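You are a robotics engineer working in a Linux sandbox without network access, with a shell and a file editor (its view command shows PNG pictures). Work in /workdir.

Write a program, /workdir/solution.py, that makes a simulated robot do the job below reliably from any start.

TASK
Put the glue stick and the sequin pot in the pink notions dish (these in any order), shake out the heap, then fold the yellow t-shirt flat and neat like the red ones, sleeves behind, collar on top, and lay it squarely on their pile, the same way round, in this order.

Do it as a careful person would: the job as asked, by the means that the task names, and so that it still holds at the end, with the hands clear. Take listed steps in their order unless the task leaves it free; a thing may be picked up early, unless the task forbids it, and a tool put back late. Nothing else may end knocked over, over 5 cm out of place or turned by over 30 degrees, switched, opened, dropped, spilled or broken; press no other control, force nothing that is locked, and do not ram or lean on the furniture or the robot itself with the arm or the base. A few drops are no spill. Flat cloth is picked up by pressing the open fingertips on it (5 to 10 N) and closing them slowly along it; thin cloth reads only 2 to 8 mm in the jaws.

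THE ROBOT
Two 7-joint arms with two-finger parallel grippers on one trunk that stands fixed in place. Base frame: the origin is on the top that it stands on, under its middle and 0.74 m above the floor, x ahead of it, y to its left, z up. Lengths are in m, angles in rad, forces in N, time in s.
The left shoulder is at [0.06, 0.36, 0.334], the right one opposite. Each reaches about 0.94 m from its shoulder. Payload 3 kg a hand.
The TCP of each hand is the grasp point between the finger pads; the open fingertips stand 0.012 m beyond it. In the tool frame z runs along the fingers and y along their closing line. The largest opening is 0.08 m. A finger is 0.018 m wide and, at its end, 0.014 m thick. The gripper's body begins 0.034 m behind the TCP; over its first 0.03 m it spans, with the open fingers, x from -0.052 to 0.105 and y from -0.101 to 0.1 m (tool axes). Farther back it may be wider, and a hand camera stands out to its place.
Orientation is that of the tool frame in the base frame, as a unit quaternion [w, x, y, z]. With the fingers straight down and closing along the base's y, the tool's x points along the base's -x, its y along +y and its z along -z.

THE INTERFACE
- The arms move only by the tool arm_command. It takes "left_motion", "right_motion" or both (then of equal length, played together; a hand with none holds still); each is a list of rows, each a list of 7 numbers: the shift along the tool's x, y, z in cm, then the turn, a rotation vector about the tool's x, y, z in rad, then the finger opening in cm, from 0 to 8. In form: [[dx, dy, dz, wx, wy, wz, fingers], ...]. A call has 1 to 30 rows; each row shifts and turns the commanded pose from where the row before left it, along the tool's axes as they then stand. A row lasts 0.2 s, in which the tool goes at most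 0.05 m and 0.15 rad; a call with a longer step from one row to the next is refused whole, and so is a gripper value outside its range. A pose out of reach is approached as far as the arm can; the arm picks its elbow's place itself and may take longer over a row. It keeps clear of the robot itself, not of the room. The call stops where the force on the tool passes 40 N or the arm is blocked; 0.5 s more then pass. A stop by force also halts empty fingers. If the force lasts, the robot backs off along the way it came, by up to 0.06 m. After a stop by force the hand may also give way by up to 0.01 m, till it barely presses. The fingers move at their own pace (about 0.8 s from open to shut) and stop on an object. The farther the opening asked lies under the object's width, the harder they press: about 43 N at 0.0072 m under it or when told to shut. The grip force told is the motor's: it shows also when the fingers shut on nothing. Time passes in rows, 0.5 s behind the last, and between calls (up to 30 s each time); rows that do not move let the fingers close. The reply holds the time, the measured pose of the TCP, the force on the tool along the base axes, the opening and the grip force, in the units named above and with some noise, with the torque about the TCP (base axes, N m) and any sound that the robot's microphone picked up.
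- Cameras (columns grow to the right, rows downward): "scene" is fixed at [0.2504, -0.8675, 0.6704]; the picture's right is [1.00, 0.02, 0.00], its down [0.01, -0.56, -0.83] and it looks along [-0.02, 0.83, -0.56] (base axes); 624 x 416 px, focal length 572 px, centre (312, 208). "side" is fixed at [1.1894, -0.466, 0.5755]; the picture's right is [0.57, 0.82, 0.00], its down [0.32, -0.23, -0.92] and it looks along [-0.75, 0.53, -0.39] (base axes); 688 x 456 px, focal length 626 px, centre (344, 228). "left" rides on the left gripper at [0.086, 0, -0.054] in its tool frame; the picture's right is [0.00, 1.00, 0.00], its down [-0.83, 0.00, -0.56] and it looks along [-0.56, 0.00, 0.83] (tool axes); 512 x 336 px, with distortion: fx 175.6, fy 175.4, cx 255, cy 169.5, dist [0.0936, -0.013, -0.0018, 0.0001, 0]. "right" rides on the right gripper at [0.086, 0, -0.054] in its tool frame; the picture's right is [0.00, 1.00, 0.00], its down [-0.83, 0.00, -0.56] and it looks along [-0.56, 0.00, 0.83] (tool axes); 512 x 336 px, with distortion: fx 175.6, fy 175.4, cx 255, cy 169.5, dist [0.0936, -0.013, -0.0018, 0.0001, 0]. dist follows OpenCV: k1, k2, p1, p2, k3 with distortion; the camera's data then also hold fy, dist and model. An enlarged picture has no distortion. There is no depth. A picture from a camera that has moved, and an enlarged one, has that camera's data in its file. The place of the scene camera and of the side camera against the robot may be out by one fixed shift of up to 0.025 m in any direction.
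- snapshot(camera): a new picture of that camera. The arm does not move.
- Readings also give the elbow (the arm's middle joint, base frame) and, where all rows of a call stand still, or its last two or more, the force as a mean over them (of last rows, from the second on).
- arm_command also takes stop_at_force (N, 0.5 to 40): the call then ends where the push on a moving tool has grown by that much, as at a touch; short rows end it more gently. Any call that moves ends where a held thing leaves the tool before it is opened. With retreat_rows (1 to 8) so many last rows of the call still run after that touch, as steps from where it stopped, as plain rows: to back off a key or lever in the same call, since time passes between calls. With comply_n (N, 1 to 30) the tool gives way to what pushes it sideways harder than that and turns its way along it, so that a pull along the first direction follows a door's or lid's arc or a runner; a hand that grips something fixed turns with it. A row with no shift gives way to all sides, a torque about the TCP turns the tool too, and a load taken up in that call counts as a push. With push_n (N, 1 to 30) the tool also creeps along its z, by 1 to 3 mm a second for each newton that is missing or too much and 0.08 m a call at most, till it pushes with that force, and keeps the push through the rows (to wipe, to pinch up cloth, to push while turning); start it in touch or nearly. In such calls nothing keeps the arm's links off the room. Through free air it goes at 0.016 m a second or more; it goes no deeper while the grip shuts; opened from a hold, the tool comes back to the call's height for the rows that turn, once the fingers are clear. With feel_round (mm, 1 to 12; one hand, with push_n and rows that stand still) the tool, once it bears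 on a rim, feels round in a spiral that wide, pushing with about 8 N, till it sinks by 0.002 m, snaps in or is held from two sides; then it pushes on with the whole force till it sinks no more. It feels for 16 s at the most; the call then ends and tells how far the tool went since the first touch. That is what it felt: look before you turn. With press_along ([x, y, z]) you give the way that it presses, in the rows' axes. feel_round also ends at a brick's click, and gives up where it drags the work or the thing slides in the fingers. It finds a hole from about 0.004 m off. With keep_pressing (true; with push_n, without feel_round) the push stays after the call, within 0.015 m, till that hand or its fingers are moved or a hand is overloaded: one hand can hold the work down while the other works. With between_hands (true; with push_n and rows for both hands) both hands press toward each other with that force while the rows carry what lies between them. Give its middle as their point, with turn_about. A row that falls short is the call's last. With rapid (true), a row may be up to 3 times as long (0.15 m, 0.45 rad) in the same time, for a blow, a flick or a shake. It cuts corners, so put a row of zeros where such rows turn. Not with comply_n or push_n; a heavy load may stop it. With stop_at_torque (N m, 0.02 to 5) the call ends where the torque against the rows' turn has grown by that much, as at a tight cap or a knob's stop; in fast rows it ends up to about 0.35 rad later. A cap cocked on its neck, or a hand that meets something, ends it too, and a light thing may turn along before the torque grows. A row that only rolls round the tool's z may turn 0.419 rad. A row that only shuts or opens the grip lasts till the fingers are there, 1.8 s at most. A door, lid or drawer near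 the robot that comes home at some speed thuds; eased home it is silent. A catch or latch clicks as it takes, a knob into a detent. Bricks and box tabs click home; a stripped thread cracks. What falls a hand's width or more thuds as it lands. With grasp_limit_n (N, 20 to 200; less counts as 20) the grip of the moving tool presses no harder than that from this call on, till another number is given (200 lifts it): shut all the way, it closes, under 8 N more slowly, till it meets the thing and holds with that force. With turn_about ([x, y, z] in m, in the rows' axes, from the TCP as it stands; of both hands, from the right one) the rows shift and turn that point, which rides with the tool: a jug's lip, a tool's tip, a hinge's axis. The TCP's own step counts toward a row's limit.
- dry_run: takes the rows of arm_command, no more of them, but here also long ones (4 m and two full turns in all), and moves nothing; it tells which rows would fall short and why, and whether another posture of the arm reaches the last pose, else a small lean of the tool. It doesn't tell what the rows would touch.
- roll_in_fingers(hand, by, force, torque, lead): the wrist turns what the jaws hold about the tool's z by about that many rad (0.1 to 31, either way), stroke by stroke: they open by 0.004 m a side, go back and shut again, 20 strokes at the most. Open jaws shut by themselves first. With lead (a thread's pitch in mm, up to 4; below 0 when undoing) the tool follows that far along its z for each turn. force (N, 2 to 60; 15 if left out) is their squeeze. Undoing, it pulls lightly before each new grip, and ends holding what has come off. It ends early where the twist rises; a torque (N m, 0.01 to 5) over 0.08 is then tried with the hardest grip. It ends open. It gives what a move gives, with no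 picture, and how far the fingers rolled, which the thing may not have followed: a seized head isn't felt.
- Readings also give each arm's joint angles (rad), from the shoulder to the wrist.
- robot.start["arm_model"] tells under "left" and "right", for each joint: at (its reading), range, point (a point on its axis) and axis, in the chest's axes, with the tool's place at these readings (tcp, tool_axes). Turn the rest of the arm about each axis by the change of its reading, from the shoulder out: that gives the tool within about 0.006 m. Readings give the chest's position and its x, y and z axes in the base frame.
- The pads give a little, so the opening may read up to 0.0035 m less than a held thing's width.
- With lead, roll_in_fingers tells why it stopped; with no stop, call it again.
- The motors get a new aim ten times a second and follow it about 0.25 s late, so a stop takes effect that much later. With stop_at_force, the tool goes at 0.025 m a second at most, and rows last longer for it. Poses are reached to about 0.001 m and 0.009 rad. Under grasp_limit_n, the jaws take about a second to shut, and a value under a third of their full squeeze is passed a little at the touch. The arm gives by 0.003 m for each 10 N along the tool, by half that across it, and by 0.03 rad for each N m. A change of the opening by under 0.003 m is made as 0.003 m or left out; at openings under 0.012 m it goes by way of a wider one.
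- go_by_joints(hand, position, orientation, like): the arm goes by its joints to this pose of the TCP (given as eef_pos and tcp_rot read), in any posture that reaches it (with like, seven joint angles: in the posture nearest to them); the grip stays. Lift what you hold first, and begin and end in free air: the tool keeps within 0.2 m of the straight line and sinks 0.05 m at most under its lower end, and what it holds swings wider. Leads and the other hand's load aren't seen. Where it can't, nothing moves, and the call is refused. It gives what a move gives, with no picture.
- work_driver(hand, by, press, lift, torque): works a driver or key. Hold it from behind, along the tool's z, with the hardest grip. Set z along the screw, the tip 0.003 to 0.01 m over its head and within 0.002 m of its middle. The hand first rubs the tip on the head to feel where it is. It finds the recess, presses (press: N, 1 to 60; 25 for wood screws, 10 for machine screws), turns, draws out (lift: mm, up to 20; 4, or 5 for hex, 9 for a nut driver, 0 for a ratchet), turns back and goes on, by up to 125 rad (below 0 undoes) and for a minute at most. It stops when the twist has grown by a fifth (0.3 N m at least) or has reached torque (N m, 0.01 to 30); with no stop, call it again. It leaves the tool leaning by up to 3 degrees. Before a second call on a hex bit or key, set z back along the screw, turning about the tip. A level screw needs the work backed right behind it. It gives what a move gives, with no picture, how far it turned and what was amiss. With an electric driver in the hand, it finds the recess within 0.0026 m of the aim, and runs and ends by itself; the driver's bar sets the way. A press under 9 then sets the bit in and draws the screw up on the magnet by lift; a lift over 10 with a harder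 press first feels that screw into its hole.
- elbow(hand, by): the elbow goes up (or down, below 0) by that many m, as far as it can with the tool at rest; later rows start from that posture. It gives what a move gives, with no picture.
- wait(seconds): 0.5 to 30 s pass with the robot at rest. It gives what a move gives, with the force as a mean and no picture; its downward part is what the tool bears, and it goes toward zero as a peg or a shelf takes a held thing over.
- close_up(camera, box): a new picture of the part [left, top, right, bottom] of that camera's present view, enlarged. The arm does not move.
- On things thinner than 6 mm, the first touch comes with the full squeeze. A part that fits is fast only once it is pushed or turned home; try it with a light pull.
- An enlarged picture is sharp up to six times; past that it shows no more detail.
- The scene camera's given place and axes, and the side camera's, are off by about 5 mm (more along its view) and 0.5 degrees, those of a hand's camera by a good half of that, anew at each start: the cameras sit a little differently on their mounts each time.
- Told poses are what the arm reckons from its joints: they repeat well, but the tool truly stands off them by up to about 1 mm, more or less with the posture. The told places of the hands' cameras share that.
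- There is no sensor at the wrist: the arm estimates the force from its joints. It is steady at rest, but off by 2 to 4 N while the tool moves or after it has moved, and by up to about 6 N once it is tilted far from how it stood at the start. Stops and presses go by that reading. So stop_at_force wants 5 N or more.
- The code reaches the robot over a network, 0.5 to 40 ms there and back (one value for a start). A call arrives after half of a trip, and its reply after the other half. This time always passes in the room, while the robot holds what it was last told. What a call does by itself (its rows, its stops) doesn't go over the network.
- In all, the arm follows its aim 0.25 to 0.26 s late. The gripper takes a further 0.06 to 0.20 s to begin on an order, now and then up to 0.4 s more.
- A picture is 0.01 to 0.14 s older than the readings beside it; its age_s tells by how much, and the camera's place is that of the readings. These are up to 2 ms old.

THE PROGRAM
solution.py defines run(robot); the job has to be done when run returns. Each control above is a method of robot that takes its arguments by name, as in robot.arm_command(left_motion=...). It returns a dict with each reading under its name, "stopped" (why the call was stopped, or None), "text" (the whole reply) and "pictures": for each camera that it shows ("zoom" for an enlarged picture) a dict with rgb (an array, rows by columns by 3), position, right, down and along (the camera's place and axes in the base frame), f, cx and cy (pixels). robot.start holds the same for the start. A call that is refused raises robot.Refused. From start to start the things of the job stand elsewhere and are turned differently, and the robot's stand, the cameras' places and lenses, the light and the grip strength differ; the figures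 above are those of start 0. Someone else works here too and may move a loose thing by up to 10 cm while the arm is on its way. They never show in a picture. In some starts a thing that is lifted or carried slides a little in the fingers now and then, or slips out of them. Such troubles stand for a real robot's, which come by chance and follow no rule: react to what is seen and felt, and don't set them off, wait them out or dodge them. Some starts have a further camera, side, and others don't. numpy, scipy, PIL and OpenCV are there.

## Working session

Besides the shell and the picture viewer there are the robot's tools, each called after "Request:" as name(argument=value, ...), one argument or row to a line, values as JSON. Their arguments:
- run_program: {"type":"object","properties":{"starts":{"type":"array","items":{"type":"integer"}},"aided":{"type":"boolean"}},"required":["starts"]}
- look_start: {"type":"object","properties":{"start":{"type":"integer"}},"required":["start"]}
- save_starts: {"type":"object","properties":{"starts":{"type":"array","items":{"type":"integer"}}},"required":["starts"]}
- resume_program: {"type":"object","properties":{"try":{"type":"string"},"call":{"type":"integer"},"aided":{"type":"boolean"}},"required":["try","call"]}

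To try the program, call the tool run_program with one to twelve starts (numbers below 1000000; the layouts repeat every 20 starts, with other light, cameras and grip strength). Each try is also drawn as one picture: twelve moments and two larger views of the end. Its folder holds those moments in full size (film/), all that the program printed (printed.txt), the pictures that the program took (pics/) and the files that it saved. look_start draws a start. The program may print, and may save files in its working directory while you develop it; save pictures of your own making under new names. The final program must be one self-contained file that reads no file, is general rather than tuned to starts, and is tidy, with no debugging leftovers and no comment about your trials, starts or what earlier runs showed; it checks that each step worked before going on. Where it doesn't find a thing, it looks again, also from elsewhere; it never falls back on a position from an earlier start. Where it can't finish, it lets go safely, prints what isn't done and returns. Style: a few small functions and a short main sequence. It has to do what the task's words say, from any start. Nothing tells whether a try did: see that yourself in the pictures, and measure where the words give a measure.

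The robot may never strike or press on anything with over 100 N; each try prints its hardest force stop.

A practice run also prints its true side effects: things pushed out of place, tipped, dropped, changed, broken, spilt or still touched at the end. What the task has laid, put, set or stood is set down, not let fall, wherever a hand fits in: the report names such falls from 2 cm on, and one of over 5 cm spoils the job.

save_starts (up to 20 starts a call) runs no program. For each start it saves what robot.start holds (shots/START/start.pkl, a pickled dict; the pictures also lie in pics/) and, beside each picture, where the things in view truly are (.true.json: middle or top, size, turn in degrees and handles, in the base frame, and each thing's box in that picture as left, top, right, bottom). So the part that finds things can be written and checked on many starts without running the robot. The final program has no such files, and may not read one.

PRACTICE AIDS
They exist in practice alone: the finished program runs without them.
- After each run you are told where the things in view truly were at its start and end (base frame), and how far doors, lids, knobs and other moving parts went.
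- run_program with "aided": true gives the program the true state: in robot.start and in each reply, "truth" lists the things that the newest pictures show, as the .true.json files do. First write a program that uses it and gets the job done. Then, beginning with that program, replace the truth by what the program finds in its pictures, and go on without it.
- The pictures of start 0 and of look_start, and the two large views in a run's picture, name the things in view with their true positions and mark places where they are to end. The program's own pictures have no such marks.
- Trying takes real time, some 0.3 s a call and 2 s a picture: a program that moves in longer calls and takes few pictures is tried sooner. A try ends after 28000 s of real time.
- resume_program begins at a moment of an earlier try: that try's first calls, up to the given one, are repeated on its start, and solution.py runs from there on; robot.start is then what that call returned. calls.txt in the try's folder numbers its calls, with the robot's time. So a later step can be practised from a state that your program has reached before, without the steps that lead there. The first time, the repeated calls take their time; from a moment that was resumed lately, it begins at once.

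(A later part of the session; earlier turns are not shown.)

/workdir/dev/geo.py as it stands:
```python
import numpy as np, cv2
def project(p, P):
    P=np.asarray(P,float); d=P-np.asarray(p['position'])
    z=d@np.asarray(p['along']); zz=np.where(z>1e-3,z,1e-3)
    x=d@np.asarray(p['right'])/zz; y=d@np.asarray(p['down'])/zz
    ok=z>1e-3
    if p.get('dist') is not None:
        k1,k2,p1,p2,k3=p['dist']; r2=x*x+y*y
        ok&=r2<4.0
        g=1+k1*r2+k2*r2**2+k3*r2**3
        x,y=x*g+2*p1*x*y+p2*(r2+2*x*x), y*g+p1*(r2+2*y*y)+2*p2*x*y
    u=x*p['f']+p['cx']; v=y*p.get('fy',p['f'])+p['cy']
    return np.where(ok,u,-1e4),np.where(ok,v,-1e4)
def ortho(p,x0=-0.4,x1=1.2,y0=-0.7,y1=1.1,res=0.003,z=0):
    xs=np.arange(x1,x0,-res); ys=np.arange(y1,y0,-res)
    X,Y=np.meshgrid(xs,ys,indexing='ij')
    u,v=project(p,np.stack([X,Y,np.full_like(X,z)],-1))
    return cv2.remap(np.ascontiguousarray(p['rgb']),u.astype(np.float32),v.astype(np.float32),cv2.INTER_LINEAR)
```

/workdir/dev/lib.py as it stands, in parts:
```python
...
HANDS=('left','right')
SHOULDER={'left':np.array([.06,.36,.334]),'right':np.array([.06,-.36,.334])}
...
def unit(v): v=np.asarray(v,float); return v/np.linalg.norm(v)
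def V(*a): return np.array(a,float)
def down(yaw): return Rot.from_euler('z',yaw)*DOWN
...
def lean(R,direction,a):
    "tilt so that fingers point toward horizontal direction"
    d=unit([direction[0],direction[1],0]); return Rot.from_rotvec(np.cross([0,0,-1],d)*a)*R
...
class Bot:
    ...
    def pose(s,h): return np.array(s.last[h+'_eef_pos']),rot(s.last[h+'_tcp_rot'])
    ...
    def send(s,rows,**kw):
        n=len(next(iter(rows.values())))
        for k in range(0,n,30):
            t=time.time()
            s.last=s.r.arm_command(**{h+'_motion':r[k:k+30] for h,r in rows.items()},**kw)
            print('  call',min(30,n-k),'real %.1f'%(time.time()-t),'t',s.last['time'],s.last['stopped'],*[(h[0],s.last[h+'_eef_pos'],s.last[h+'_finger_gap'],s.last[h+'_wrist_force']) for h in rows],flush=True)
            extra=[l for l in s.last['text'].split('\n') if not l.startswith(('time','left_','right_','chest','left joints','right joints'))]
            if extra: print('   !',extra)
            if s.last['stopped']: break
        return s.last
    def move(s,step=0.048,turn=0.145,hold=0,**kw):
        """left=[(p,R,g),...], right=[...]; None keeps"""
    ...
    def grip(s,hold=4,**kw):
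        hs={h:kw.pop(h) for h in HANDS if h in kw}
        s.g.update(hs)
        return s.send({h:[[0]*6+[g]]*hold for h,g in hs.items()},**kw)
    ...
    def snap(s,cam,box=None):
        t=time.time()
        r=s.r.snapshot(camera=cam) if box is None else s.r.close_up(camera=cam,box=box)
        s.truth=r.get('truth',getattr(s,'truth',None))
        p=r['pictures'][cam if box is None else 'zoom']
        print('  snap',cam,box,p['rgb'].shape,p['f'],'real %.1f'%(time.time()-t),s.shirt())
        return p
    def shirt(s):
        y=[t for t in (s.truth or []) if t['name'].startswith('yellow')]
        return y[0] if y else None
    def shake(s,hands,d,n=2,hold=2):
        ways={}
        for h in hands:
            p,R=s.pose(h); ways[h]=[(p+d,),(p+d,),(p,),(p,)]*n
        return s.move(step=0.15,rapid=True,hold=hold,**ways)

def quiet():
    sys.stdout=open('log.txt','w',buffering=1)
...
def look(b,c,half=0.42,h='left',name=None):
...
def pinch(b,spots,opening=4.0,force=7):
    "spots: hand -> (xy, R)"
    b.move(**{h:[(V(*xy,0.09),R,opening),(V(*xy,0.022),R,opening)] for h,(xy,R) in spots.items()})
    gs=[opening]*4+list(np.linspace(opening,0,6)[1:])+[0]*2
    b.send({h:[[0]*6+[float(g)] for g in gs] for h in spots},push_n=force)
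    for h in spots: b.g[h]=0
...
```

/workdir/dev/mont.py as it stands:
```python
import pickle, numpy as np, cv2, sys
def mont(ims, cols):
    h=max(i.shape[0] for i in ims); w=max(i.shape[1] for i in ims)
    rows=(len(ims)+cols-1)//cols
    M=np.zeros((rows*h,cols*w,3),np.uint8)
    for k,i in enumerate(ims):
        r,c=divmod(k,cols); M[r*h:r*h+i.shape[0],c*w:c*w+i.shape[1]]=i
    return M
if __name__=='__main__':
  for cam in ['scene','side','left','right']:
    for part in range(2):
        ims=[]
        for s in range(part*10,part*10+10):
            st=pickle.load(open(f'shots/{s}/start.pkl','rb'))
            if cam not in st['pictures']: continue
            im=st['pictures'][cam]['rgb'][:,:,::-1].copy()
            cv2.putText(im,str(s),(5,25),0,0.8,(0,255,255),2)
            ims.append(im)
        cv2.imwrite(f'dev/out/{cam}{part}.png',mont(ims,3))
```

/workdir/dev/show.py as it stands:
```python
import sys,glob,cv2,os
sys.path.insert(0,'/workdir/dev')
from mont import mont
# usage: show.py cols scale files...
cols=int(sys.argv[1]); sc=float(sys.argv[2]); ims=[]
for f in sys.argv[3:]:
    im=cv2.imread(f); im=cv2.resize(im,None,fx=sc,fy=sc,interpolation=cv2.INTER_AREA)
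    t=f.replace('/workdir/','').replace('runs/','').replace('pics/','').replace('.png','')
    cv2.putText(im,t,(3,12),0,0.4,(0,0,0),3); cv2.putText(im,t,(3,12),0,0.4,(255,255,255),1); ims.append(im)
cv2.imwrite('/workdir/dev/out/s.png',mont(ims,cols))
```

```bash
cd /workdir; python3 dev/show.py 8 0.6 $(for s in 0 1 2 3 4 6 10 17; do ls runs/005_start$s/top_0[2-5].png; done); grep -h -B1 -A2 "!" runs/005_start2/log.txt | grep -v snap | cut -c1-260 | head -40; grep tip runs/005*/log.txt | cut -c6-
```

```text
  call 3 real 1.8 t 32.3 stopped in row 3 (left hand): the force on the tool passed its limit at 40 N (the readings are from after the stop); the commanded pose is now the measured one ('l', [0.2478, -0.2021, 0.041], 0.0408, [-0.9, 0.1, 3.1])
   ! ['stops so far: 1, the hardest at 40 N', 'stopped in row 3 (left hand): the force on the tool passed its limit at 40 N (the readings are from after the stop); the commanded pose is now the measured one']
  call 4 real 2.1 t 33.8 None ('l', [0.2478, -0.2021, 0.0411], 0.0548, [-0.7, -0.5, 3.9])
   ! ['stops so far: 1, the hardest at 40 N']
  call 4 real 1.8 t 35.1 None ('l', [0.2482, -0.2011, 0.1986], 0.0548, [1.1, 0.9, -1.4])
   ! ['stops so far: 1, the hardest at 40 N']
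  call 18 real 4.6 t 39.3 None ('l', [0.6288, 0.1344, 0.5159], 0.0548, [0.7, 1.4, -0.3])
   ! ['left hand out of reach, approached as far as the arm can: row 17 (row 17: the arm is stretched; short by 0.013 m and 0.052 rad)', 'stops so far: 1, the hardest at 40 N']
  call 10 real 5.1 t 42.1 None ('l', [0.658, 0.1591, 0.0856], 0.0496, [-0.6, 0.1, 0.4])
   ! ['stops so far: 1, the hardest at 40 N']
  call 4 real 17.9 t 44.9 None ('l', [0.6576, 0.1591, 0.0851], 0.004, [0.0, 0.6, 0.3])
   ! ['stops so far: 1, the hardest at 40 N']
  call 9 real 15.0 t 47.2 None ('l', [0.5591, 0.0485, 0.3597], 0.004, [-0.3, 0.9, -0.7])
   ! ['stops so far: 1, the hardest at 40 N']
  call 13 real 21.8 t 50.3 None ('l', [0.5621, 0.3504, 0.0386], 0.004, [-0.6, 0.8, -0.1])
   ! ['stops so far: 1, the hardest at 40 N']
  call 6 real 14.2 t 52.6 None ('l', [0.5599, 0.3697, 0.1504], 0.06, [-0.1, 1.0, -1.7])
   ! ['stops so far: 1, the hardest at 40 N']
  call 9 real 2.9 t 54.9 None ('l', [0.5612, 0.3642, 0.5403], 0.06, [-0.1, 0.4, -2.2])
   ! ['stops so far: 1, the hardest at 40 N']
--
  call 14 real 4.3 t 58.3 None ('l', [0.682, 0.115, 0.0216], 0.04, [-0.4, 1.4, 0.9])
   ! ['stops so far: 1, the hardest at 40 N']
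  call 11 real 43.9 t 66.0 None ('l', [0.6826, 0.1155, 0.0139], 0.0028, [0.1, 1.1, 6.4])
   ! ['stops so far: 1, the hardest at 40 N']
  call 14 real 25.2 t 69.5 None ('l', [0.5595, 0.0505, 0.6373], 0.0028, [-0.1, 0.0, -0.1])
   ! ['stops so far: 1, the hardest at 40 N']
  call 10 real 16.1 t 71.4 None ('l', [0.5595, 0.0509, 0.6445], 0.0028, [-0.1, 0.5, -0.3])
   ! ['left hand out of reach, approached as far as the arm can: row 1 (row 1: the arm is stretched; short by 0.123 m and 0.0 rad)', 'stops so far: 1, the hardest at 40 N']
  call 23 real 44.0 t 76.8 None ('l', [0.5568, 0.6307, 0.0413], 0.0028, [-0.8, -0.3, -0.7])
   ! ['stops so far: 1, the hardest at 40 N']
  call 6 real 7.6 t 78.9 None ('l', [0.5593, 0.6499, 0.1499], 0.0604, [0.4, 1.1, 0.0])
   ! ['stops so far: 1, the hardest at 40 N']
  call 11 real 2.7 t 81.8 None ('l', [0.5621, 0.3659, 0.5403], 0.0604, [-0.1, 1.7, -0.7])
   ! ['stops so far: 1, the hardest at 40 N']
--
  call 13 real 5.4 t 84.9 None ('l', [0.515, 0.1767, 0.0222], 0.0404, [-1.2, -0.1, 0.5])
   ! ['stops so far: 1, the hardest at 40 N']
  call 11 real 34.8 t 89.2 None ('l', [0.515, 0.1767, 0.0143], 0.0036, [-2.5, 1.1, 10.6])
   ! ['stops so far: 1, the hardest at 40 N']
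005_start0/log.txt:tip [0.456 0.099] len 0.2716928412748485
005_start0/log.txt:tip [0.616 0.207] len 0.42669075452838195
005_start0/log.txt:tip [0.502 0.165] len 0.46860324369342554
005_start0/log.txt:tip [0.524 0.161] len 0.470379633912864
005_start1/log.txt:tip [0.484 0.085] len 0.2756827887264637
005_start1/log.txt:tip [0.604 0.229] len 0.40340674263080933
005_start1/log.txt:tip [0.648 0.177] len 0.46146830877103573
005_start1/log.txt:tip [0.506 0.165] len 0.4681249833110811
005_start10/log.txt:tip [0.684 0.117] len 0.26394128134871203
005_start10/log.txt:tip [0.616 0.155] len 0.4782896611886985
005_start10/log.txt:tip [0.504 0.155] len 0.4782896611886985
005_start10/log.txt:tip [0.492 0.155] len 0.47984268255335516
005_start17/log.txt:tip [0.47  0.087] len 0.27797302027355103
005_start17/log.txt:tip [0.494 0.173] len 0.46174126954388645
005_start17/log.txt:tip [0.55  0.189] len 0.44111336411403357
005_start17/log.txt:tip [0.576 0.177] len 0.4532824726370963
005_start2/log.txt:tip [0.694 0.105] len 0.2792507833471555
005_start2/log.txt:tip [0.512 0.161] len 0.47144989129280745
005_start2/log.txt:tip [0.606 0.177] len 0.45532955098477845
005_start2/log.txt:tip [0.57  0.129] len 0.501099790460942
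005_start3/log.txt:tip [0.464 0.164] len 0.24255308697272862
005_start3/log.txt:tip [0.514 0.216] len 0.46403879148191907
005_start3/log.txt:tip [0.566 0.224] len 0.4583143026352112
005_start3/log.txt:tip [0.474 0.272] len 0.4105849485794627
005_start4/log.txt:tip [0.682 0.103] len 0.2754868417910372
005_start4/log.txt:tip [0.606 0.151] len 0.48120369907140154
005_start4/log.txt:tip [0.42  0.191] len 0.4607830292013802
005_start4/log.txt:tip [0.596 0.203] len 0.4285148772213165
005_start6/log.txt:tip [0.334 0.205] len 0.281852798460473
005_start6/log.txt:tip [0.496 0.289] len 0.46570054756248674
005_start6/log.txt:tip [0.42  0.287] len 0.4631079787695306
005_start6/log.txt:tip [0.598 0.319] len 0.462585127300911
```

View /workdir/dev/out/s.png

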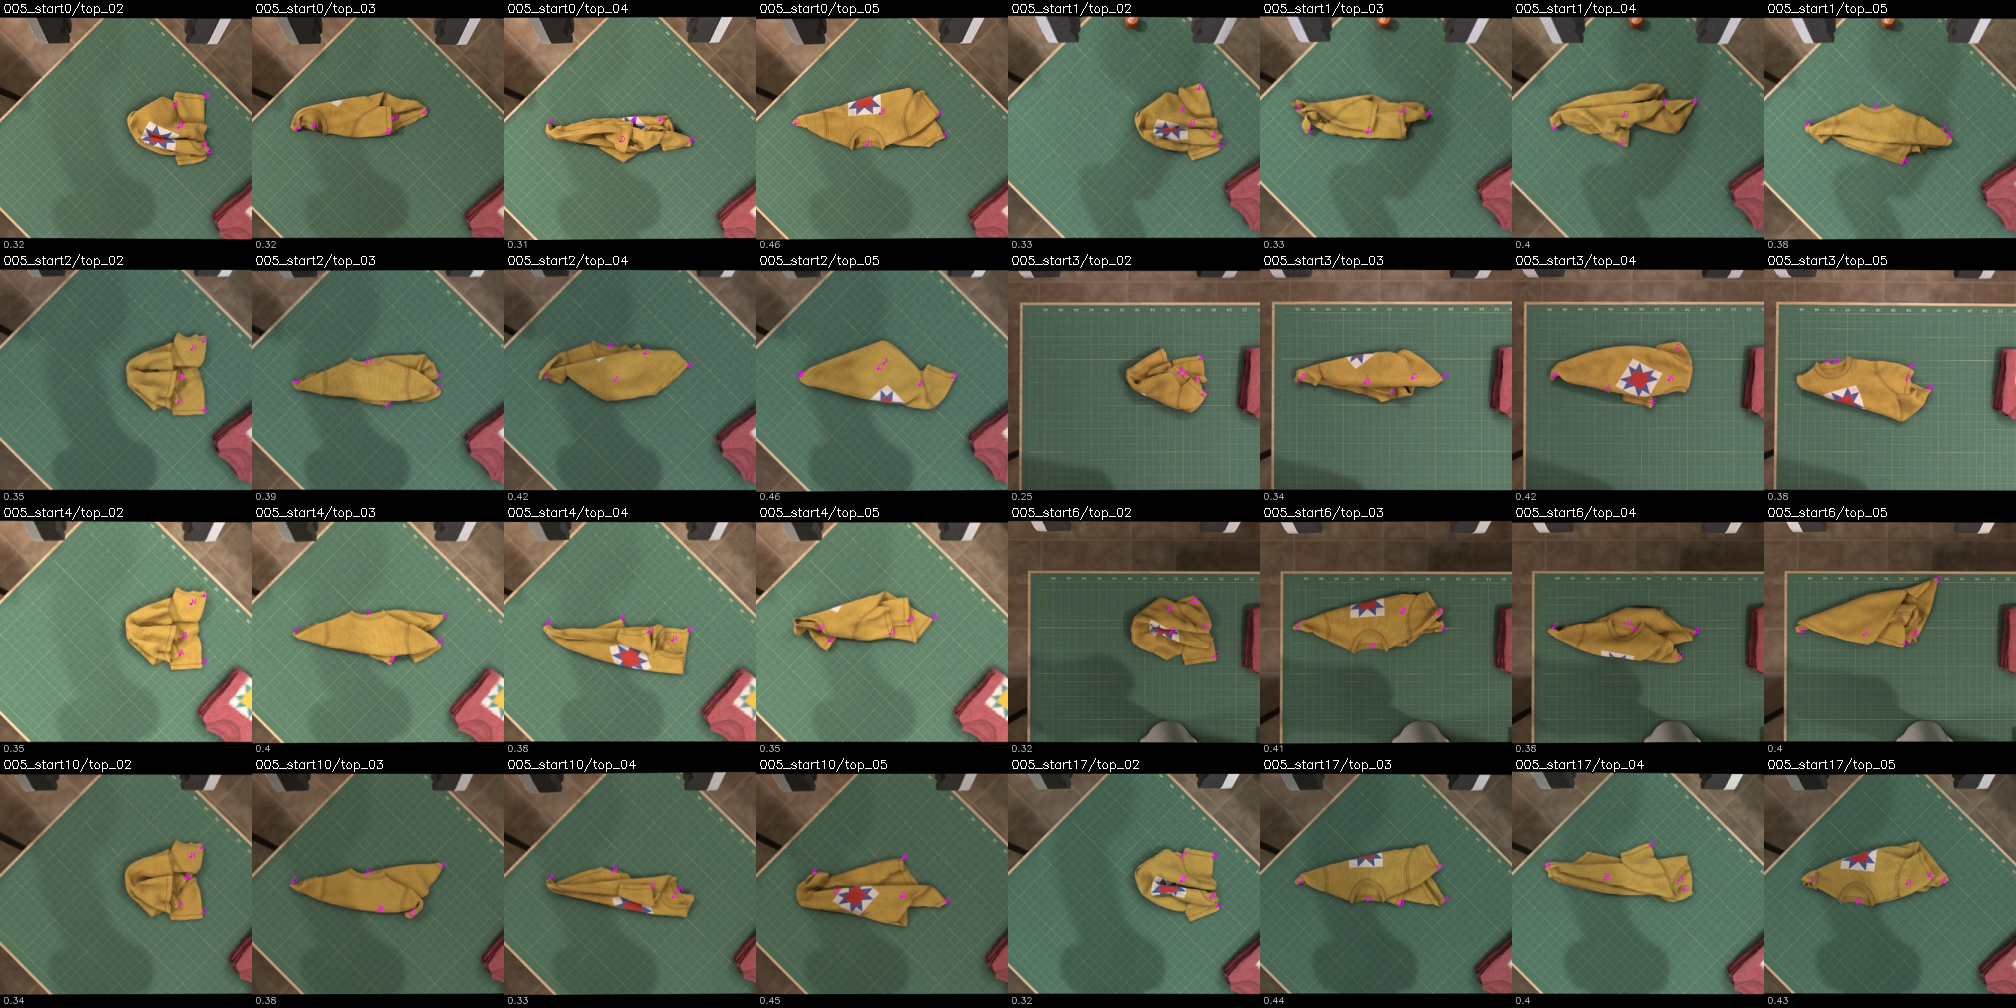

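```bash
cd /workdir; ls runs/005_start0/pics | tail -8; python3 dev/show.py 2 2.0 $(ls runs/005_start0/pics/*zoom.png | tail -1) $(ls runs/005_start2/pics/*zoom.png | tail -1) $(ls runs/005_start10/pics/*zoom.png | sed -n 3p) $(ls runs/005_start0/pics/*_left.png | sed -n 3p)
```

```text
081_side.json
081_side.png
082_scene.json
082_scene.png
087_left.json
087_left.png
088_zoom.json
088_zoom.png
```

View /workdir/dev/out/s.png

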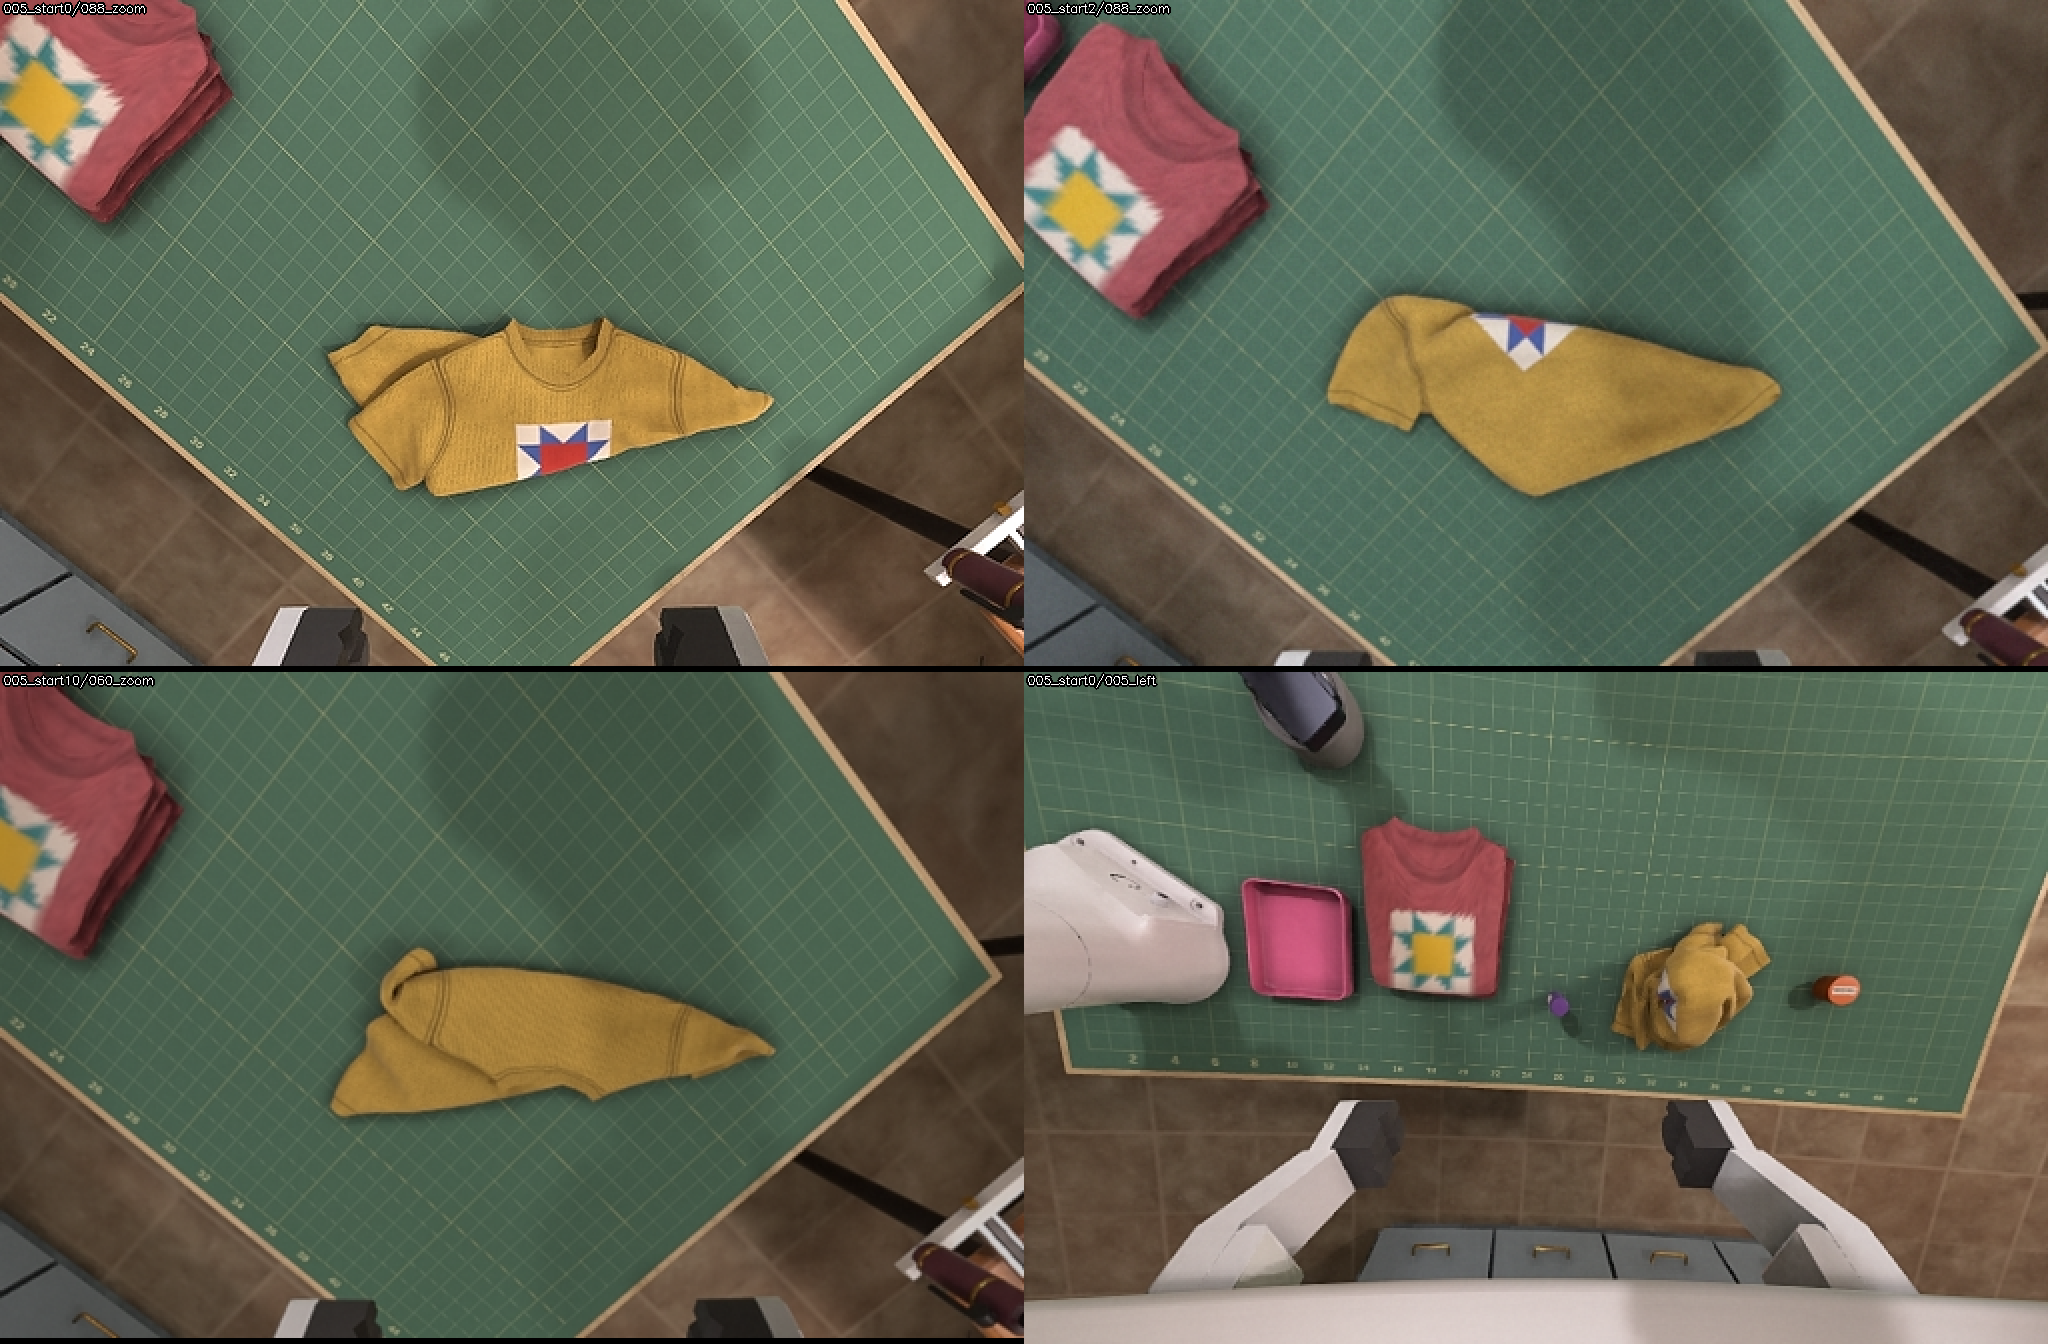

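```bash
cd /workdir; cat >> dev/lib.py <<'E'

def reach_lean(h,p,margin=0.695):
    r=np.hypot(*(np.asarray(p[:2])-SHOULDER[h][:2]))
    for a in np.arange(0,1.3,0.05):
        wr=r-0.2104*np.sin(a)-0.088*np.cos(a); wz=p[2]+0.2104*np.cos(a)-0.088*np.sin(a)-0.334
        if np.hypot(wr,wz)<margin: return a
    return None
def at(h,p,yaw,g=None):
    p=np.asarray(p,float); a=reach_lean(h,p)
    if a is None: a=0.7; print('UNREACH',h,p)
    return (p,lean(down(yaw),p[:2]-SHOULDER[h][:2],a),g)
def yaw_of(b,h):
    x=b.pose(h)[1].apply([0,1,0]); return np.arctan2(-x[0],x[1])
def notions(b,robot):
    b.move(left=(V(0.45,0.2,0.55),lean(down(0),(-1,0),0.25)),right=(V(0.35,-0.55,0.45),down(-0.3)))
    b.snap('left'); T={t['name']:t for t in b.truth}
    b.move(left=(V(0.40,-0.02,0.45),lean(down(-0.7),(-1,1),0.4))); b.snap('left'); T.update({t['name']:t for t in b.truth})
    d=np.array(T['pink notions dish']['top']); a=np.radians(T['pink notions dish']['yaw']); e=V(-np.sin(a),np.cos(a),0); f=V(np.cos(a),np.sin(a),0)
    for name,zg,sgn in (('sequin pot',0.018,-1),('glue stick',0.055,1)):
        c=np.array(T[name]['centre'])
        b.move(left=at('left',V(c[0],c[1],0.2),0,7)); b.snap('left'); T.update({t['name']:t for t in b.truth}); c=np.array(T[name]['centre'])
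        P=at('left',V(c[0],c[1],zg),0,7); R=P[1]
        b.move(left=[(V(c[0]-.03,c[1],0.12),R),P]); b.grip(left=0,grasp_limit_n=25)
        t=d+f*0.012+e*sgn*0.033
        Rd=Rot.from_euler('z',a-np.pi)*R
        b.move(left=[(V(c[0]-.1,c[1],0.2),R),(V(t[0],t[1],0.14),Rd)])
        b.move(left=(V(t[0],t[1],zg+0.006),Rd)); b.grip(left=5.5,grasp_limit_n=200)
        b.move(left=(V(t[0],t[1],0.2),Rd))
    return T,a
E
sed -i "s/if extra: print('   !',extra)/extra=[l for l in extra if not l.startswith('stop')]\n            if extra: print('   !',extra)/" dev/lib.py
cat > solution.py <<'E'
import sys; sys.path.insert(0,'/workdir/dev')
from lib import *
import json,re
def run(robot):
    quiet()
    n=int(re.search(r'start(\d+)',os.getcwd()).group(1))
    b=Bot(robot)
    T,a=notions(b,robot)
    W=V(0.60,0.27) if a<1.2 else V(0.42,0.40)
    c=np.array(T['yellow t-shirt']['centre'])
    b.move(left=[(V(c[0],c[1],0.22),down(0),5),(V(c[0],c[1],0.085),)]); b.grip(left=0,hold=1)
    S=V(0.50,0.10) if a<1.2 else V(0.40,0.22)
    b.move(left=[(V(c[0],c[1],0.3),),(V(*S,0.33),),(V(*S,0.26),),(V(S[0]+0.2,S[1]+0.18,0.04),),(None,None,6),(None,),(None,),(V(S[0]+0.2,S[1]+0.2,0.15),)],step=0.04)
    t=look(b,S+0.05)
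    oc=np.array(b.shirt()['own_corners'])[:,:2]; cen=np.array(b.shirt()['centre'][:2])
    C,D=sorted(oc[2:],key=lambda p:p[1]-p[0]*0.3)
    gR=C+unit(cen-C)*0.02; gL=D+unit(cen-D)*0.02
    e=unit(gL-gR); ang=np.arctan2(e[1],e[0]); print('C,D',C,D,np.linalg.norm(C-D))
    yl,yr=ang-np.pi,ang
    b.move(left=at('left',V(*gL,0.3),yl/2),right=at('right',V(gR[0],gR[1]-0.15,0.3),yr/2))
    pinch(b,{'left':(gL,down(yl)),'right':(gR,down(yr))})
    span=0.44; x1=W[0]+0.16; x2=W[0]-0.13; ym=W[1]
    def both(x,z,sp=span,ym=ym,g=None): return dict(left=at('left',V(x,ym+sp/2,z),-np.pi/2,g),right=at('right',V(x,ym-sp/2,z),np.pi/2,g))
    def path(*ws): return {h:[w[h] for w in ws] for h in HANDS}
    b.move(left=at('left',V(*gL,0.25),yl),right=at('right',V(*gR,0.25),yr))
    b.move(**both(0.5,0.45,0.3,0.15))
    for sp in (0.38,0.42,0.44,0.46,0.48):
        b.move(**both(0.5,0.45,sp,0.15),hold=2)
        print('span',sp,b.last['left_wrist_force'],b.last['right_wrist_force'])
        if b.last['right_wrist_force'][1]-b.last['left_wrist_force'][1]>6: break
    span=sp-0.01
    b.snap('side'); b.snap('scene'); b.snap('left')
    b.shake(HANDS,V(0,0,0.12),2)
    b.snap('side'); b.snap('scene')
    b.move(**path(both(x1,0.38,span),both(x1,0.30,span),both(x2,0.03,span)),step=0.035)
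    b.grip(left=5,right=5,hold=3)
    b.move(**both(x2,0.15,span+0.04))
    b.move(right=(V(0.35,-0.3,0.4),down(0.5)))
    b.move(left=at('left',V(W[0]-0.05,W[1],0.45),-0.3))
    t=look(b,W)
E
```

```text
(no output)
```

Request:
run_program(
  starts=[0,2,4,6,7],
  aided=true,
)

```text
start 0: the program ran to its end; ended at 96 s after 50 calls; force stops 0; side effects: none; picture: runs/006_start0/film.png
truly, at the start (base frame, m): glue stick middle [0.455, -0.005, 0.036], turned 21.0 degrees; pink notions dish top [0.163, -0.217, 0.004], turned 44.0 degrees; sequin pot middle [0.714, 0.312, 0.015], turned 46.0 degrees; yellow t-shirt middle [0.571, 0.151, 0.032], its own corners (two of the hem, then the upper outer ends) [[0.63, 0.099, 0.001], [0.573, 0.143, 0.001], [0.606, 0.256, 0.001], [0.556, 0.058, 0.001]], the middle of its top edge [0.528, 0.226, 0.005], 21% lying open; folded red t-shirt middle [0.251, -0.049, 0.031], turned 44.0 degrees; folded red t-shirt middle [0.259, -0.043, 0.01], turned 42.0 degrees
truly, at the end (base frame, m): glue stick middle [0.148, -0.185, 0.04], turned -115.0 degrees; pink notions dish top [0.165, -0.22, 0.004], turned 44.0 degrees; sequin pot middle [0.196, -0.234, 0.019], turned -90.0 degrees; yellow t-shirt middle [0.618, 0.19, 0.018], its own corners (two of the hem, then the upper outer ends) [[0.667, 0.185, 0.002], [0.589, 0.177, 0.003], [0.43, 0.164, 0.008], [0.653, 0.126, 0.001]], the middle of its top edge [0.538, 0.094, 0.015], 32% lying open; notions dish middle [0.165, -0.22, 0.014], turned 44.0 degrees
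truly, parts that move: brown carton back bottom flap turns from 90 (shut) to 0 (open) degrees: 0 at the start, 0 to 0 on the way, 0 at the end; brown carton right bottom flap turns from 90 (shut) to 0 (open) degrees: -0 at the start, -0 to -0 on the way, -0 at the end; brown carton front bottom flap turns from 90 (shut) to 0 (open) degrees: 0 at the start, 0 to 0 on the way, 0 at the end; brown carton left bottom flap turns from 90 (shut) to 0 (open) degrees: 0 at the start, 0 to 0 on the way, 0 at the end

start 2: the program ran to its end; ended at 94 s after 50 calls; force stops 0; side effects: none; picture: runs/006_start2/film.png
truly, at the start (base frame, m): glue stick middle [0.525, 0.009, 0.036], turned 42.0 degrees; pink notions dish top [0.216, -0.185, 0.004], turned 39.0 degrees; sequin pot middle [0.822, 0.307, 0.015], turned 50.0 degrees; yellow t-shirt middle [0.659, 0.16, 0.032], its own corners (two of the hem, then the upper outer ends) [[0.6, 0.212, 0.001], [0.658, 0.168, 0.001], [0.625, 0.056, 0.001], [0.675, 0.253, 0.001]], the middle of its top edge [0.703, 0.085, 0.005], 21% lying open
truly, at the end (base frame, m): glue stick middle [0.204, -0.15, 0.04], turned -98.0 degrees; pink notions dish top [0.218, -0.187, 0.004], turned 39.0 degrees; sequin pot middle [0.248, -0.204, 0.019], turned -91.0 degrees; yellow t-shirt middle [0.547, 0.292, 0.005], its own corners (two of the hem, then the upper outer ends) [[0.776, 0.422, 0.011], [0.74, 0.101, 0.002], [0.447, 0.067, 0.004], [0.452, 0.536, 0.004]], the middle of its top edge [0.38, 0.313, 0.005], 87% lying open; notions dish middle [0.218, -0.187, 0.014], turned 39.0 degrees
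truly, parts that move: brown carton back bottom flap turns from 90 (shut) to 0 (open) degrees: 0 at the start, 0 to 0 on the way, 0 at the end; brown carton right bottom flap turns from 90 (shut) to 0 (open) degrees: -0 at the start, -0 to -0 on the way, -0 at the end; brown carton front bottom flap turns from 90 (shut) to 0 (open) degrees: 0 at the start, 0 to 0 on the way, 0 at the end; brown carton left bottom flap turns from 90 (shut) to 0 (open) degrees: 0 at the start, 0 to 0 on the way, 0 at the end

start 4: the program ran to its end; ended at 91 s after 50 calls; force stops 0; side effects: none; picture: runs/006_start4/film.png
truly, at the start (base frame, m): glue stick middle [0.514, 0.021, 0.036], turned 56.0 degrees; pink notions dish top [0.178, -0.179, 0.004], turned 47.0 degrees; sequin pot middle [0.786, 0.359, 0.015], turned 42.0 degrees; yellow t-shirt middle [0.624, 0.195, 0.032], its own corners (two of the hem, then the upper outer ends) [[0.565, 0.248, 0.001], [0.622, 0.204, 0.001], [0.589, 0.091, 0.001], [0.639, 0.288, 0.001]], the middle of its top edge [0.667, 0.121, 0.005], 21% lying open; folded red t-shirt middle [0.294, 0.001, 0.031], turned 51.0 degrees; folded red t-shirt middle [0.296, 0.005, 0.01], turned 49.0 degrees
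truly, at the end (base frame, m): glue stick middle [0.161, -0.148, 0.04], turned -77.0 degrees; pink notions dish top [0.181, -0.182, 0.004], turned 47.0 degrees; sequin pot middle [0.213, -0.194, 0.019], turned -92.0 degrees; yellow t-shirt middle [0.55, 0.289, 0.005], its own corners (two of the hem, then the upper outer ends) [[0.776, 0.423, 0.006], [0.74, 0.1, 0.009], [0.448, 0.07, 0.003], [0.463, 0.53, 0.002]], the middle of its top edge [0.385, 0.298, 0.004], 85% lying open; notions dish middle [0.181, -0.182, 0.014], turned 47.0 degrees
truly, parts that move: brown carton back bottom flap turns from 90 (shut) to 0 (open) degrees: 0 at the start, 0 to 0 on the way, 0 at the end; brown carton right bottom flap turns from 90 (shut) to 0 (open) degrees: -0 at the start, -0 to -0 on the way, -0 at the end; brown carton front bottom flap turns from 90 (shut) to 0 (open) degrees: 0 at the start, 0 to 0 on the way, 0 at the end; brown carton left bottom flap turns from 90 (shut) to 0 (open) degrees: 0 at the start, 0 to 0 on the way, 0 at the end

start 6: the program ran to its end; ended at 92 s after 50 calls; force stops 4, the hardest at 57 N; side effects: none; picture: runs/006_start6/film.png
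truly, at the start (base frame, m): glue stick middle [0.486, 0.183, 0.036], turned 73.0 degrees; pink notions dish top [0.381, -0.191, 0.004], turned 86.0 degrees; sequin pot middle [0.444, 0.574, 0.015], turned 102.0 degrees; yellow t-shirt middle [0.447, 0.361, 0.032], its own corners (two of the hem, then the upper outer ends) [[0.526, 0.366, 0.001], [0.454, 0.356, 0.001], [0.397, 0.459, 0.001], [0.502, 0.284, 0.001]], the middle of its top edge [0.363, 0.383, 0.005], 21% lying open; folded red t-shirt middle [0.392, 0.014, 0.031], turned 90.0 degrees; folded red t-shirt middle [0.393, 0.023, 0.01], turned 88.0 degrees; notions dish middle [0.381, -0.191, 0.014], turned 86.0 degrees
truly, at the end (base frame, m): glue stick middle [0.349, -0.176, 0.04], turned -20.0 degrees; pink notions dish top [0.384, -0.19, 0.004], turned 86.0 degrees; sequin pot middle [0.415, -0.181, 0.019], turned 8.0 degrees; yellow t-shirt middle [0.528, 0.309, 0.021], its own corners (two of the hem, then the upper outer ends) [[0.547, 0.324, 0.002], [0.492, 0.313, 0.007], [0.36, 0.255, 0.007], [0.51, 0.277, 0.001]], the middle of its top edge [0.454, 0.251, 0.002], 28% lying open; notions dish middle [0.384, -0.19, 0.014], turned 86.0 degrees
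truly, parts that move: quilting frame front left post lock turns from 0 (shut) to 80 (open) degrees: -0 at the start, -0 to -0 on the way, -0 at the end

start 7: the program ran to its end; ended at 95 s after 50 calls; force stops 0; side effects: none; picture: runs/006_start7/film.png
truly, at the start (base frame, m): glue stick middle [0.525, 0.003, 0.036], turned 35.0 degrees; pink notions dish top [0.22, -0.215, 0.004], turned 47.0 degrees; sequin pot middle [0.801, 0.304, 0.015], turned 34.0 degrees; yellow t-shirt middle [0.642, 0.151, 0.032], its own corners (two of the hem, then the upper outer ends) [[0.701, 0.099, 0.001], [0.644, 0.143, 0.001], [0.676, 0.256, 0.001], [0.626, 0.058, 0.001]], the middle of its top edge [0.598, 0.226, 0.005], 21% lying open; folded red t-shirt middle [0.346, -0.065, 0.031], turned 57.0 degrees; quilting frame back left post lock middle [0.659, 1.046, 0.125], turned to -0.0 degrees (shut 0.0, open 80.0); folded red t-shirt middle [0.346, -0.062, 0.01], turned 55.0 degrees; quilting frame front left post lock middle [0.848, 0.871, 0.125], turned to -0.0 degrees (shut 0.0, open 80.0); notions dish middle [0.22, -0.215, 0.014], turned 47.0 degrees; label feeder middle [0.424, -0.042, -0.117], turned 45.0 degrees
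truly, at the end (base frame, m): glue stick middle [0.204, -0.182, 0.04], turned -98.0 degrees; pink notions dish top [0.222, -0.217, 0.004], turned 47.0 degrees; sequin pot middle [0.255, -0.228, 0.019], turned -99.0 degrees; yellow t-shirt middle [0.621, 0.187, 0.017], its own corners (two of the hem, then the upper outer ends) [[0.675, 0.178, 0.002], [0.584, 0.163, 0.008], [0.428, 0.17, 0.008], [0.613, 0.143, 0.001]], the middle of its top edge [0.537, 0.093, 0.009], 33% lying open; notions dish middle [0.222, -0.217, 0.014], turned 47.0 degrees; folded red t-shirt middle [0.346, -0.065, 0.031], turned 57.0 degrees
truly, parts that move: quilting frame back left post lock turns from 0 (shut) to 80 (open) degrees: -0 at the start, -0 to -0 on the way, -0 at the end; quilting frame front left post lock turns from 0 (shut) to 80 (open) degrees: -0 at the start, -0 to -0 on the way, -0 at the end; brown carton back bottom flap turns from 90 (shut) to 0 (open) degrees: 0 at the start, 0 to 0 on the way, 0 at the end; brown carton right bottom flap turns from 90 (shut) to 0 (open) degrees: -0 at the start, -0 to -0 on the way, -0 at the end; brown carton front bottom flap turns from 90 (shut) to 0 (open) degrees: 0 at the start, 0 to 0 on the way, 0 at the end; brown carton left bottom flap turns from 90 (shut) to 0 (open) degrees: 0 at the start, 0 to 0 on the way, 0 at the end
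```

```bash
cd /workdir; grep -E "span|!|UNREACH|C,D|stopped" runs/006*/log.txt | cut -c9-240;  python3 dev/show.py 5 0.9 runs/006*/top_01.png runs/006*/top_02.png
```

```text
_start0/log.txt:C,D [0.653 0.126] [0.43  0.164] 0.22621449997734455
_start0/log.txt:   ! ['left hand out of reach, approached as far as the arm can: row 10 (row 10: the arm would meet the other arm; short by 0.011 m and 0.0 rad)']
_start0/log.txt:   ! ['left hand out of reach, approached as far as the arm can: row 3 (row 3: the arm would meet the other arm; short by 0.013 m and 0.0 rad)']
_start0/log.txt:span 0.38 [1.0, -1.9, 1.4] [-1.2, 1.1, -0.4]
_start0/log.txt:span 0.42 [1.6, -1.4, 0.9] [-0.9, 1.2, -0.7]
_start0/log.txt:span 0.44 [1.1, -1.8, 1.2] [-0.3, 0.9, 0.3]
_start0/log.txt:span 0.46 [0.9, -1.7, 0.8] [-0.3, 1.0, -0.3]
_start0/log.txt:span 0.48 [1.2, -2.2, 1.3] [-1.8, 0.7, 0.3]
_start2/log.txt:C,D [0.607 0.052] [0.444 0.221] 0.23479778533878892
_start2/log.txt:span 0.38 [0.4, 0.5, -0.2] [-2.6, 1.4, -1.5]
_start2/log.txt:span 0.42 [0.1, -0.5, -0.8] [0.7, 2.7, 0.6]
_start2/log.txt:span 0.44 [0.2, -0.9, 0.0] [-0.5, 1.6, 1.2]
_start2/log.txt:span 0.46 [-0.5, -3.0, -0.1] [-2.0, 3.0, 1.7]
_start2/log.txt:span 0.48 [0.5, -5.4, -1.1] [-3.4, 6.4, 0.1]
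_start4/log.txt:C,D [0.597 0.066] [0.446 0.231] 0.2236649279614486
_start4/log.txt:span 0.38 [0.2, 0.7, 0.6] [-0.3, 0.4, -0.6]
_start4/log.txt:span 0.42 [-0.1, -0.7, 0.3] [-0.3, 0.9, -0.3]
_start4/log.txt:span 0.44 [-0.3, -1.9, -0.1] [-1.2, 1.0, -0.5]
_start4/log.txt:span 0.46 [0.2, -3.2, 0.8] [-0.8, 2.8, -1.0]
_start4/log.txt:span 0.48 [-0.8, -6.2, 0.4] [-1.2, 5.1, -1.3]
_start6/log.txt:C,D [0.51  0.277] [0.36  0.255] 0.15160474926597783
_start6/log.txt:   ! ['right hand out of reach, approached as far as the arm can: row 1 (row 1: the arm would meet the other arm; short by 0.008 m and 0.035 rad)']
_start6/log.txt:   ! ['right hand out of reach, approached as far as the arm can: row 1 (row 1: the arm would meet the other arm; short by 0.007 m and 0.07 rad)']
_start6/log.txt:  call 22 real 2.2 t 66.0 stopped in row 7 (left hand): the force on the tool passed its limit at 49 N (the readings are from after the stop) (hand on the other arm); the commanded pose is now the measured one ('l', 
_start6/log.txt:  call 19 real 0.9 t 66.9 stopped in row 3 (left hand): the force on the tool passed its limit at 57 N (the readings are from after the stop) (hand on the other arm); the commanded pose is now the measured one ('l', 
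_start6/log.txt:span 0.38 [1.1, -1.2, -1.2] [-0.2, 0.7, -0.9]
_start6/log.txt:  call 19 real 0.9 t 67.9 stopped in row 3 (left hand): the force on the tool passed its limit at 47 N (the readings are from after the stop) (hand on the other arm); the commanded pose is now the measured one ('l', 
_start6/log.txt:span 0.42 [0.1, -0.6, -1.0] [1.1, 0.4, 0.4]
_start6/log.txt:  call 18 real 0.8 t 68.8 stopped in row 2 (left hand): the force on the tool passed its limit at 50 N (the readings are from after the stop) (hand on the other arm); the commanded pose is now the measured one ('l', 
_start6/log.txt:span 0.44 [0.1, -0.8, -0.3] [-0.2, -0.4, -1.4]
_start6/log.txt:span 0.46 [-0.4, -1.1, 0.2] [0.7, -0.2, 0.0]
_start6/log.txt:span 0.48 [0.4, -0.9, -0.4] [-0.7, -0.3, -0.2]
_start7/log.txt:   ! ['left hand out of reach, approached as far as the arm can: row 22 (row 22: the arm would meet the other arm; short by 0.01 m and 0.035 rad)']
_start7/log.txt:   ! ['left hand out of reach, approached as far as the arm can: row 2 (row 2: the arm would meet the other arm; short by 0.021 m and 0.0 rad)']
_start7/log.txt:C,D [0.613 0.143] [0.428 0.17 ] 0.18695988874622277
_start7/log.txt:   ! ['right hand out of reach, approached as far as the arm can: row 10 (row 10: the arm would meet the other arm; short by 0.012 m and 0.07 rad)']
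_start7/log.txt:   ! ['left hand out of reach, approached as far as the arm can: row 2 (row 2: the arm would meet the other arm; short by 0.03 m and 0.0 rad)', 'right hand out of reach, approached as far as the arm can: row 2 (row 2
_start7/log.txt:span 0.38 [0.6, -1.8, 0.8] [1.3, -1.0, 1.0]
_start7/log.txt:span 0.42 [1.3, -0.9, -0.3] [0.3, -0.3, 0.1]
_start7/log.txt:span 0.44 [0.8, -1.4, -0.2] [-0.2, 0.1, 0.1]
_start7/log.txt:span 0.46 [-0.3, -0.4, -0.8] [0.9, 0.2, -0.3]
_start7/log.txt:span 0.48 [-1.4, -1.6, 0.8] [0.0, 0.8, 0.4]
```

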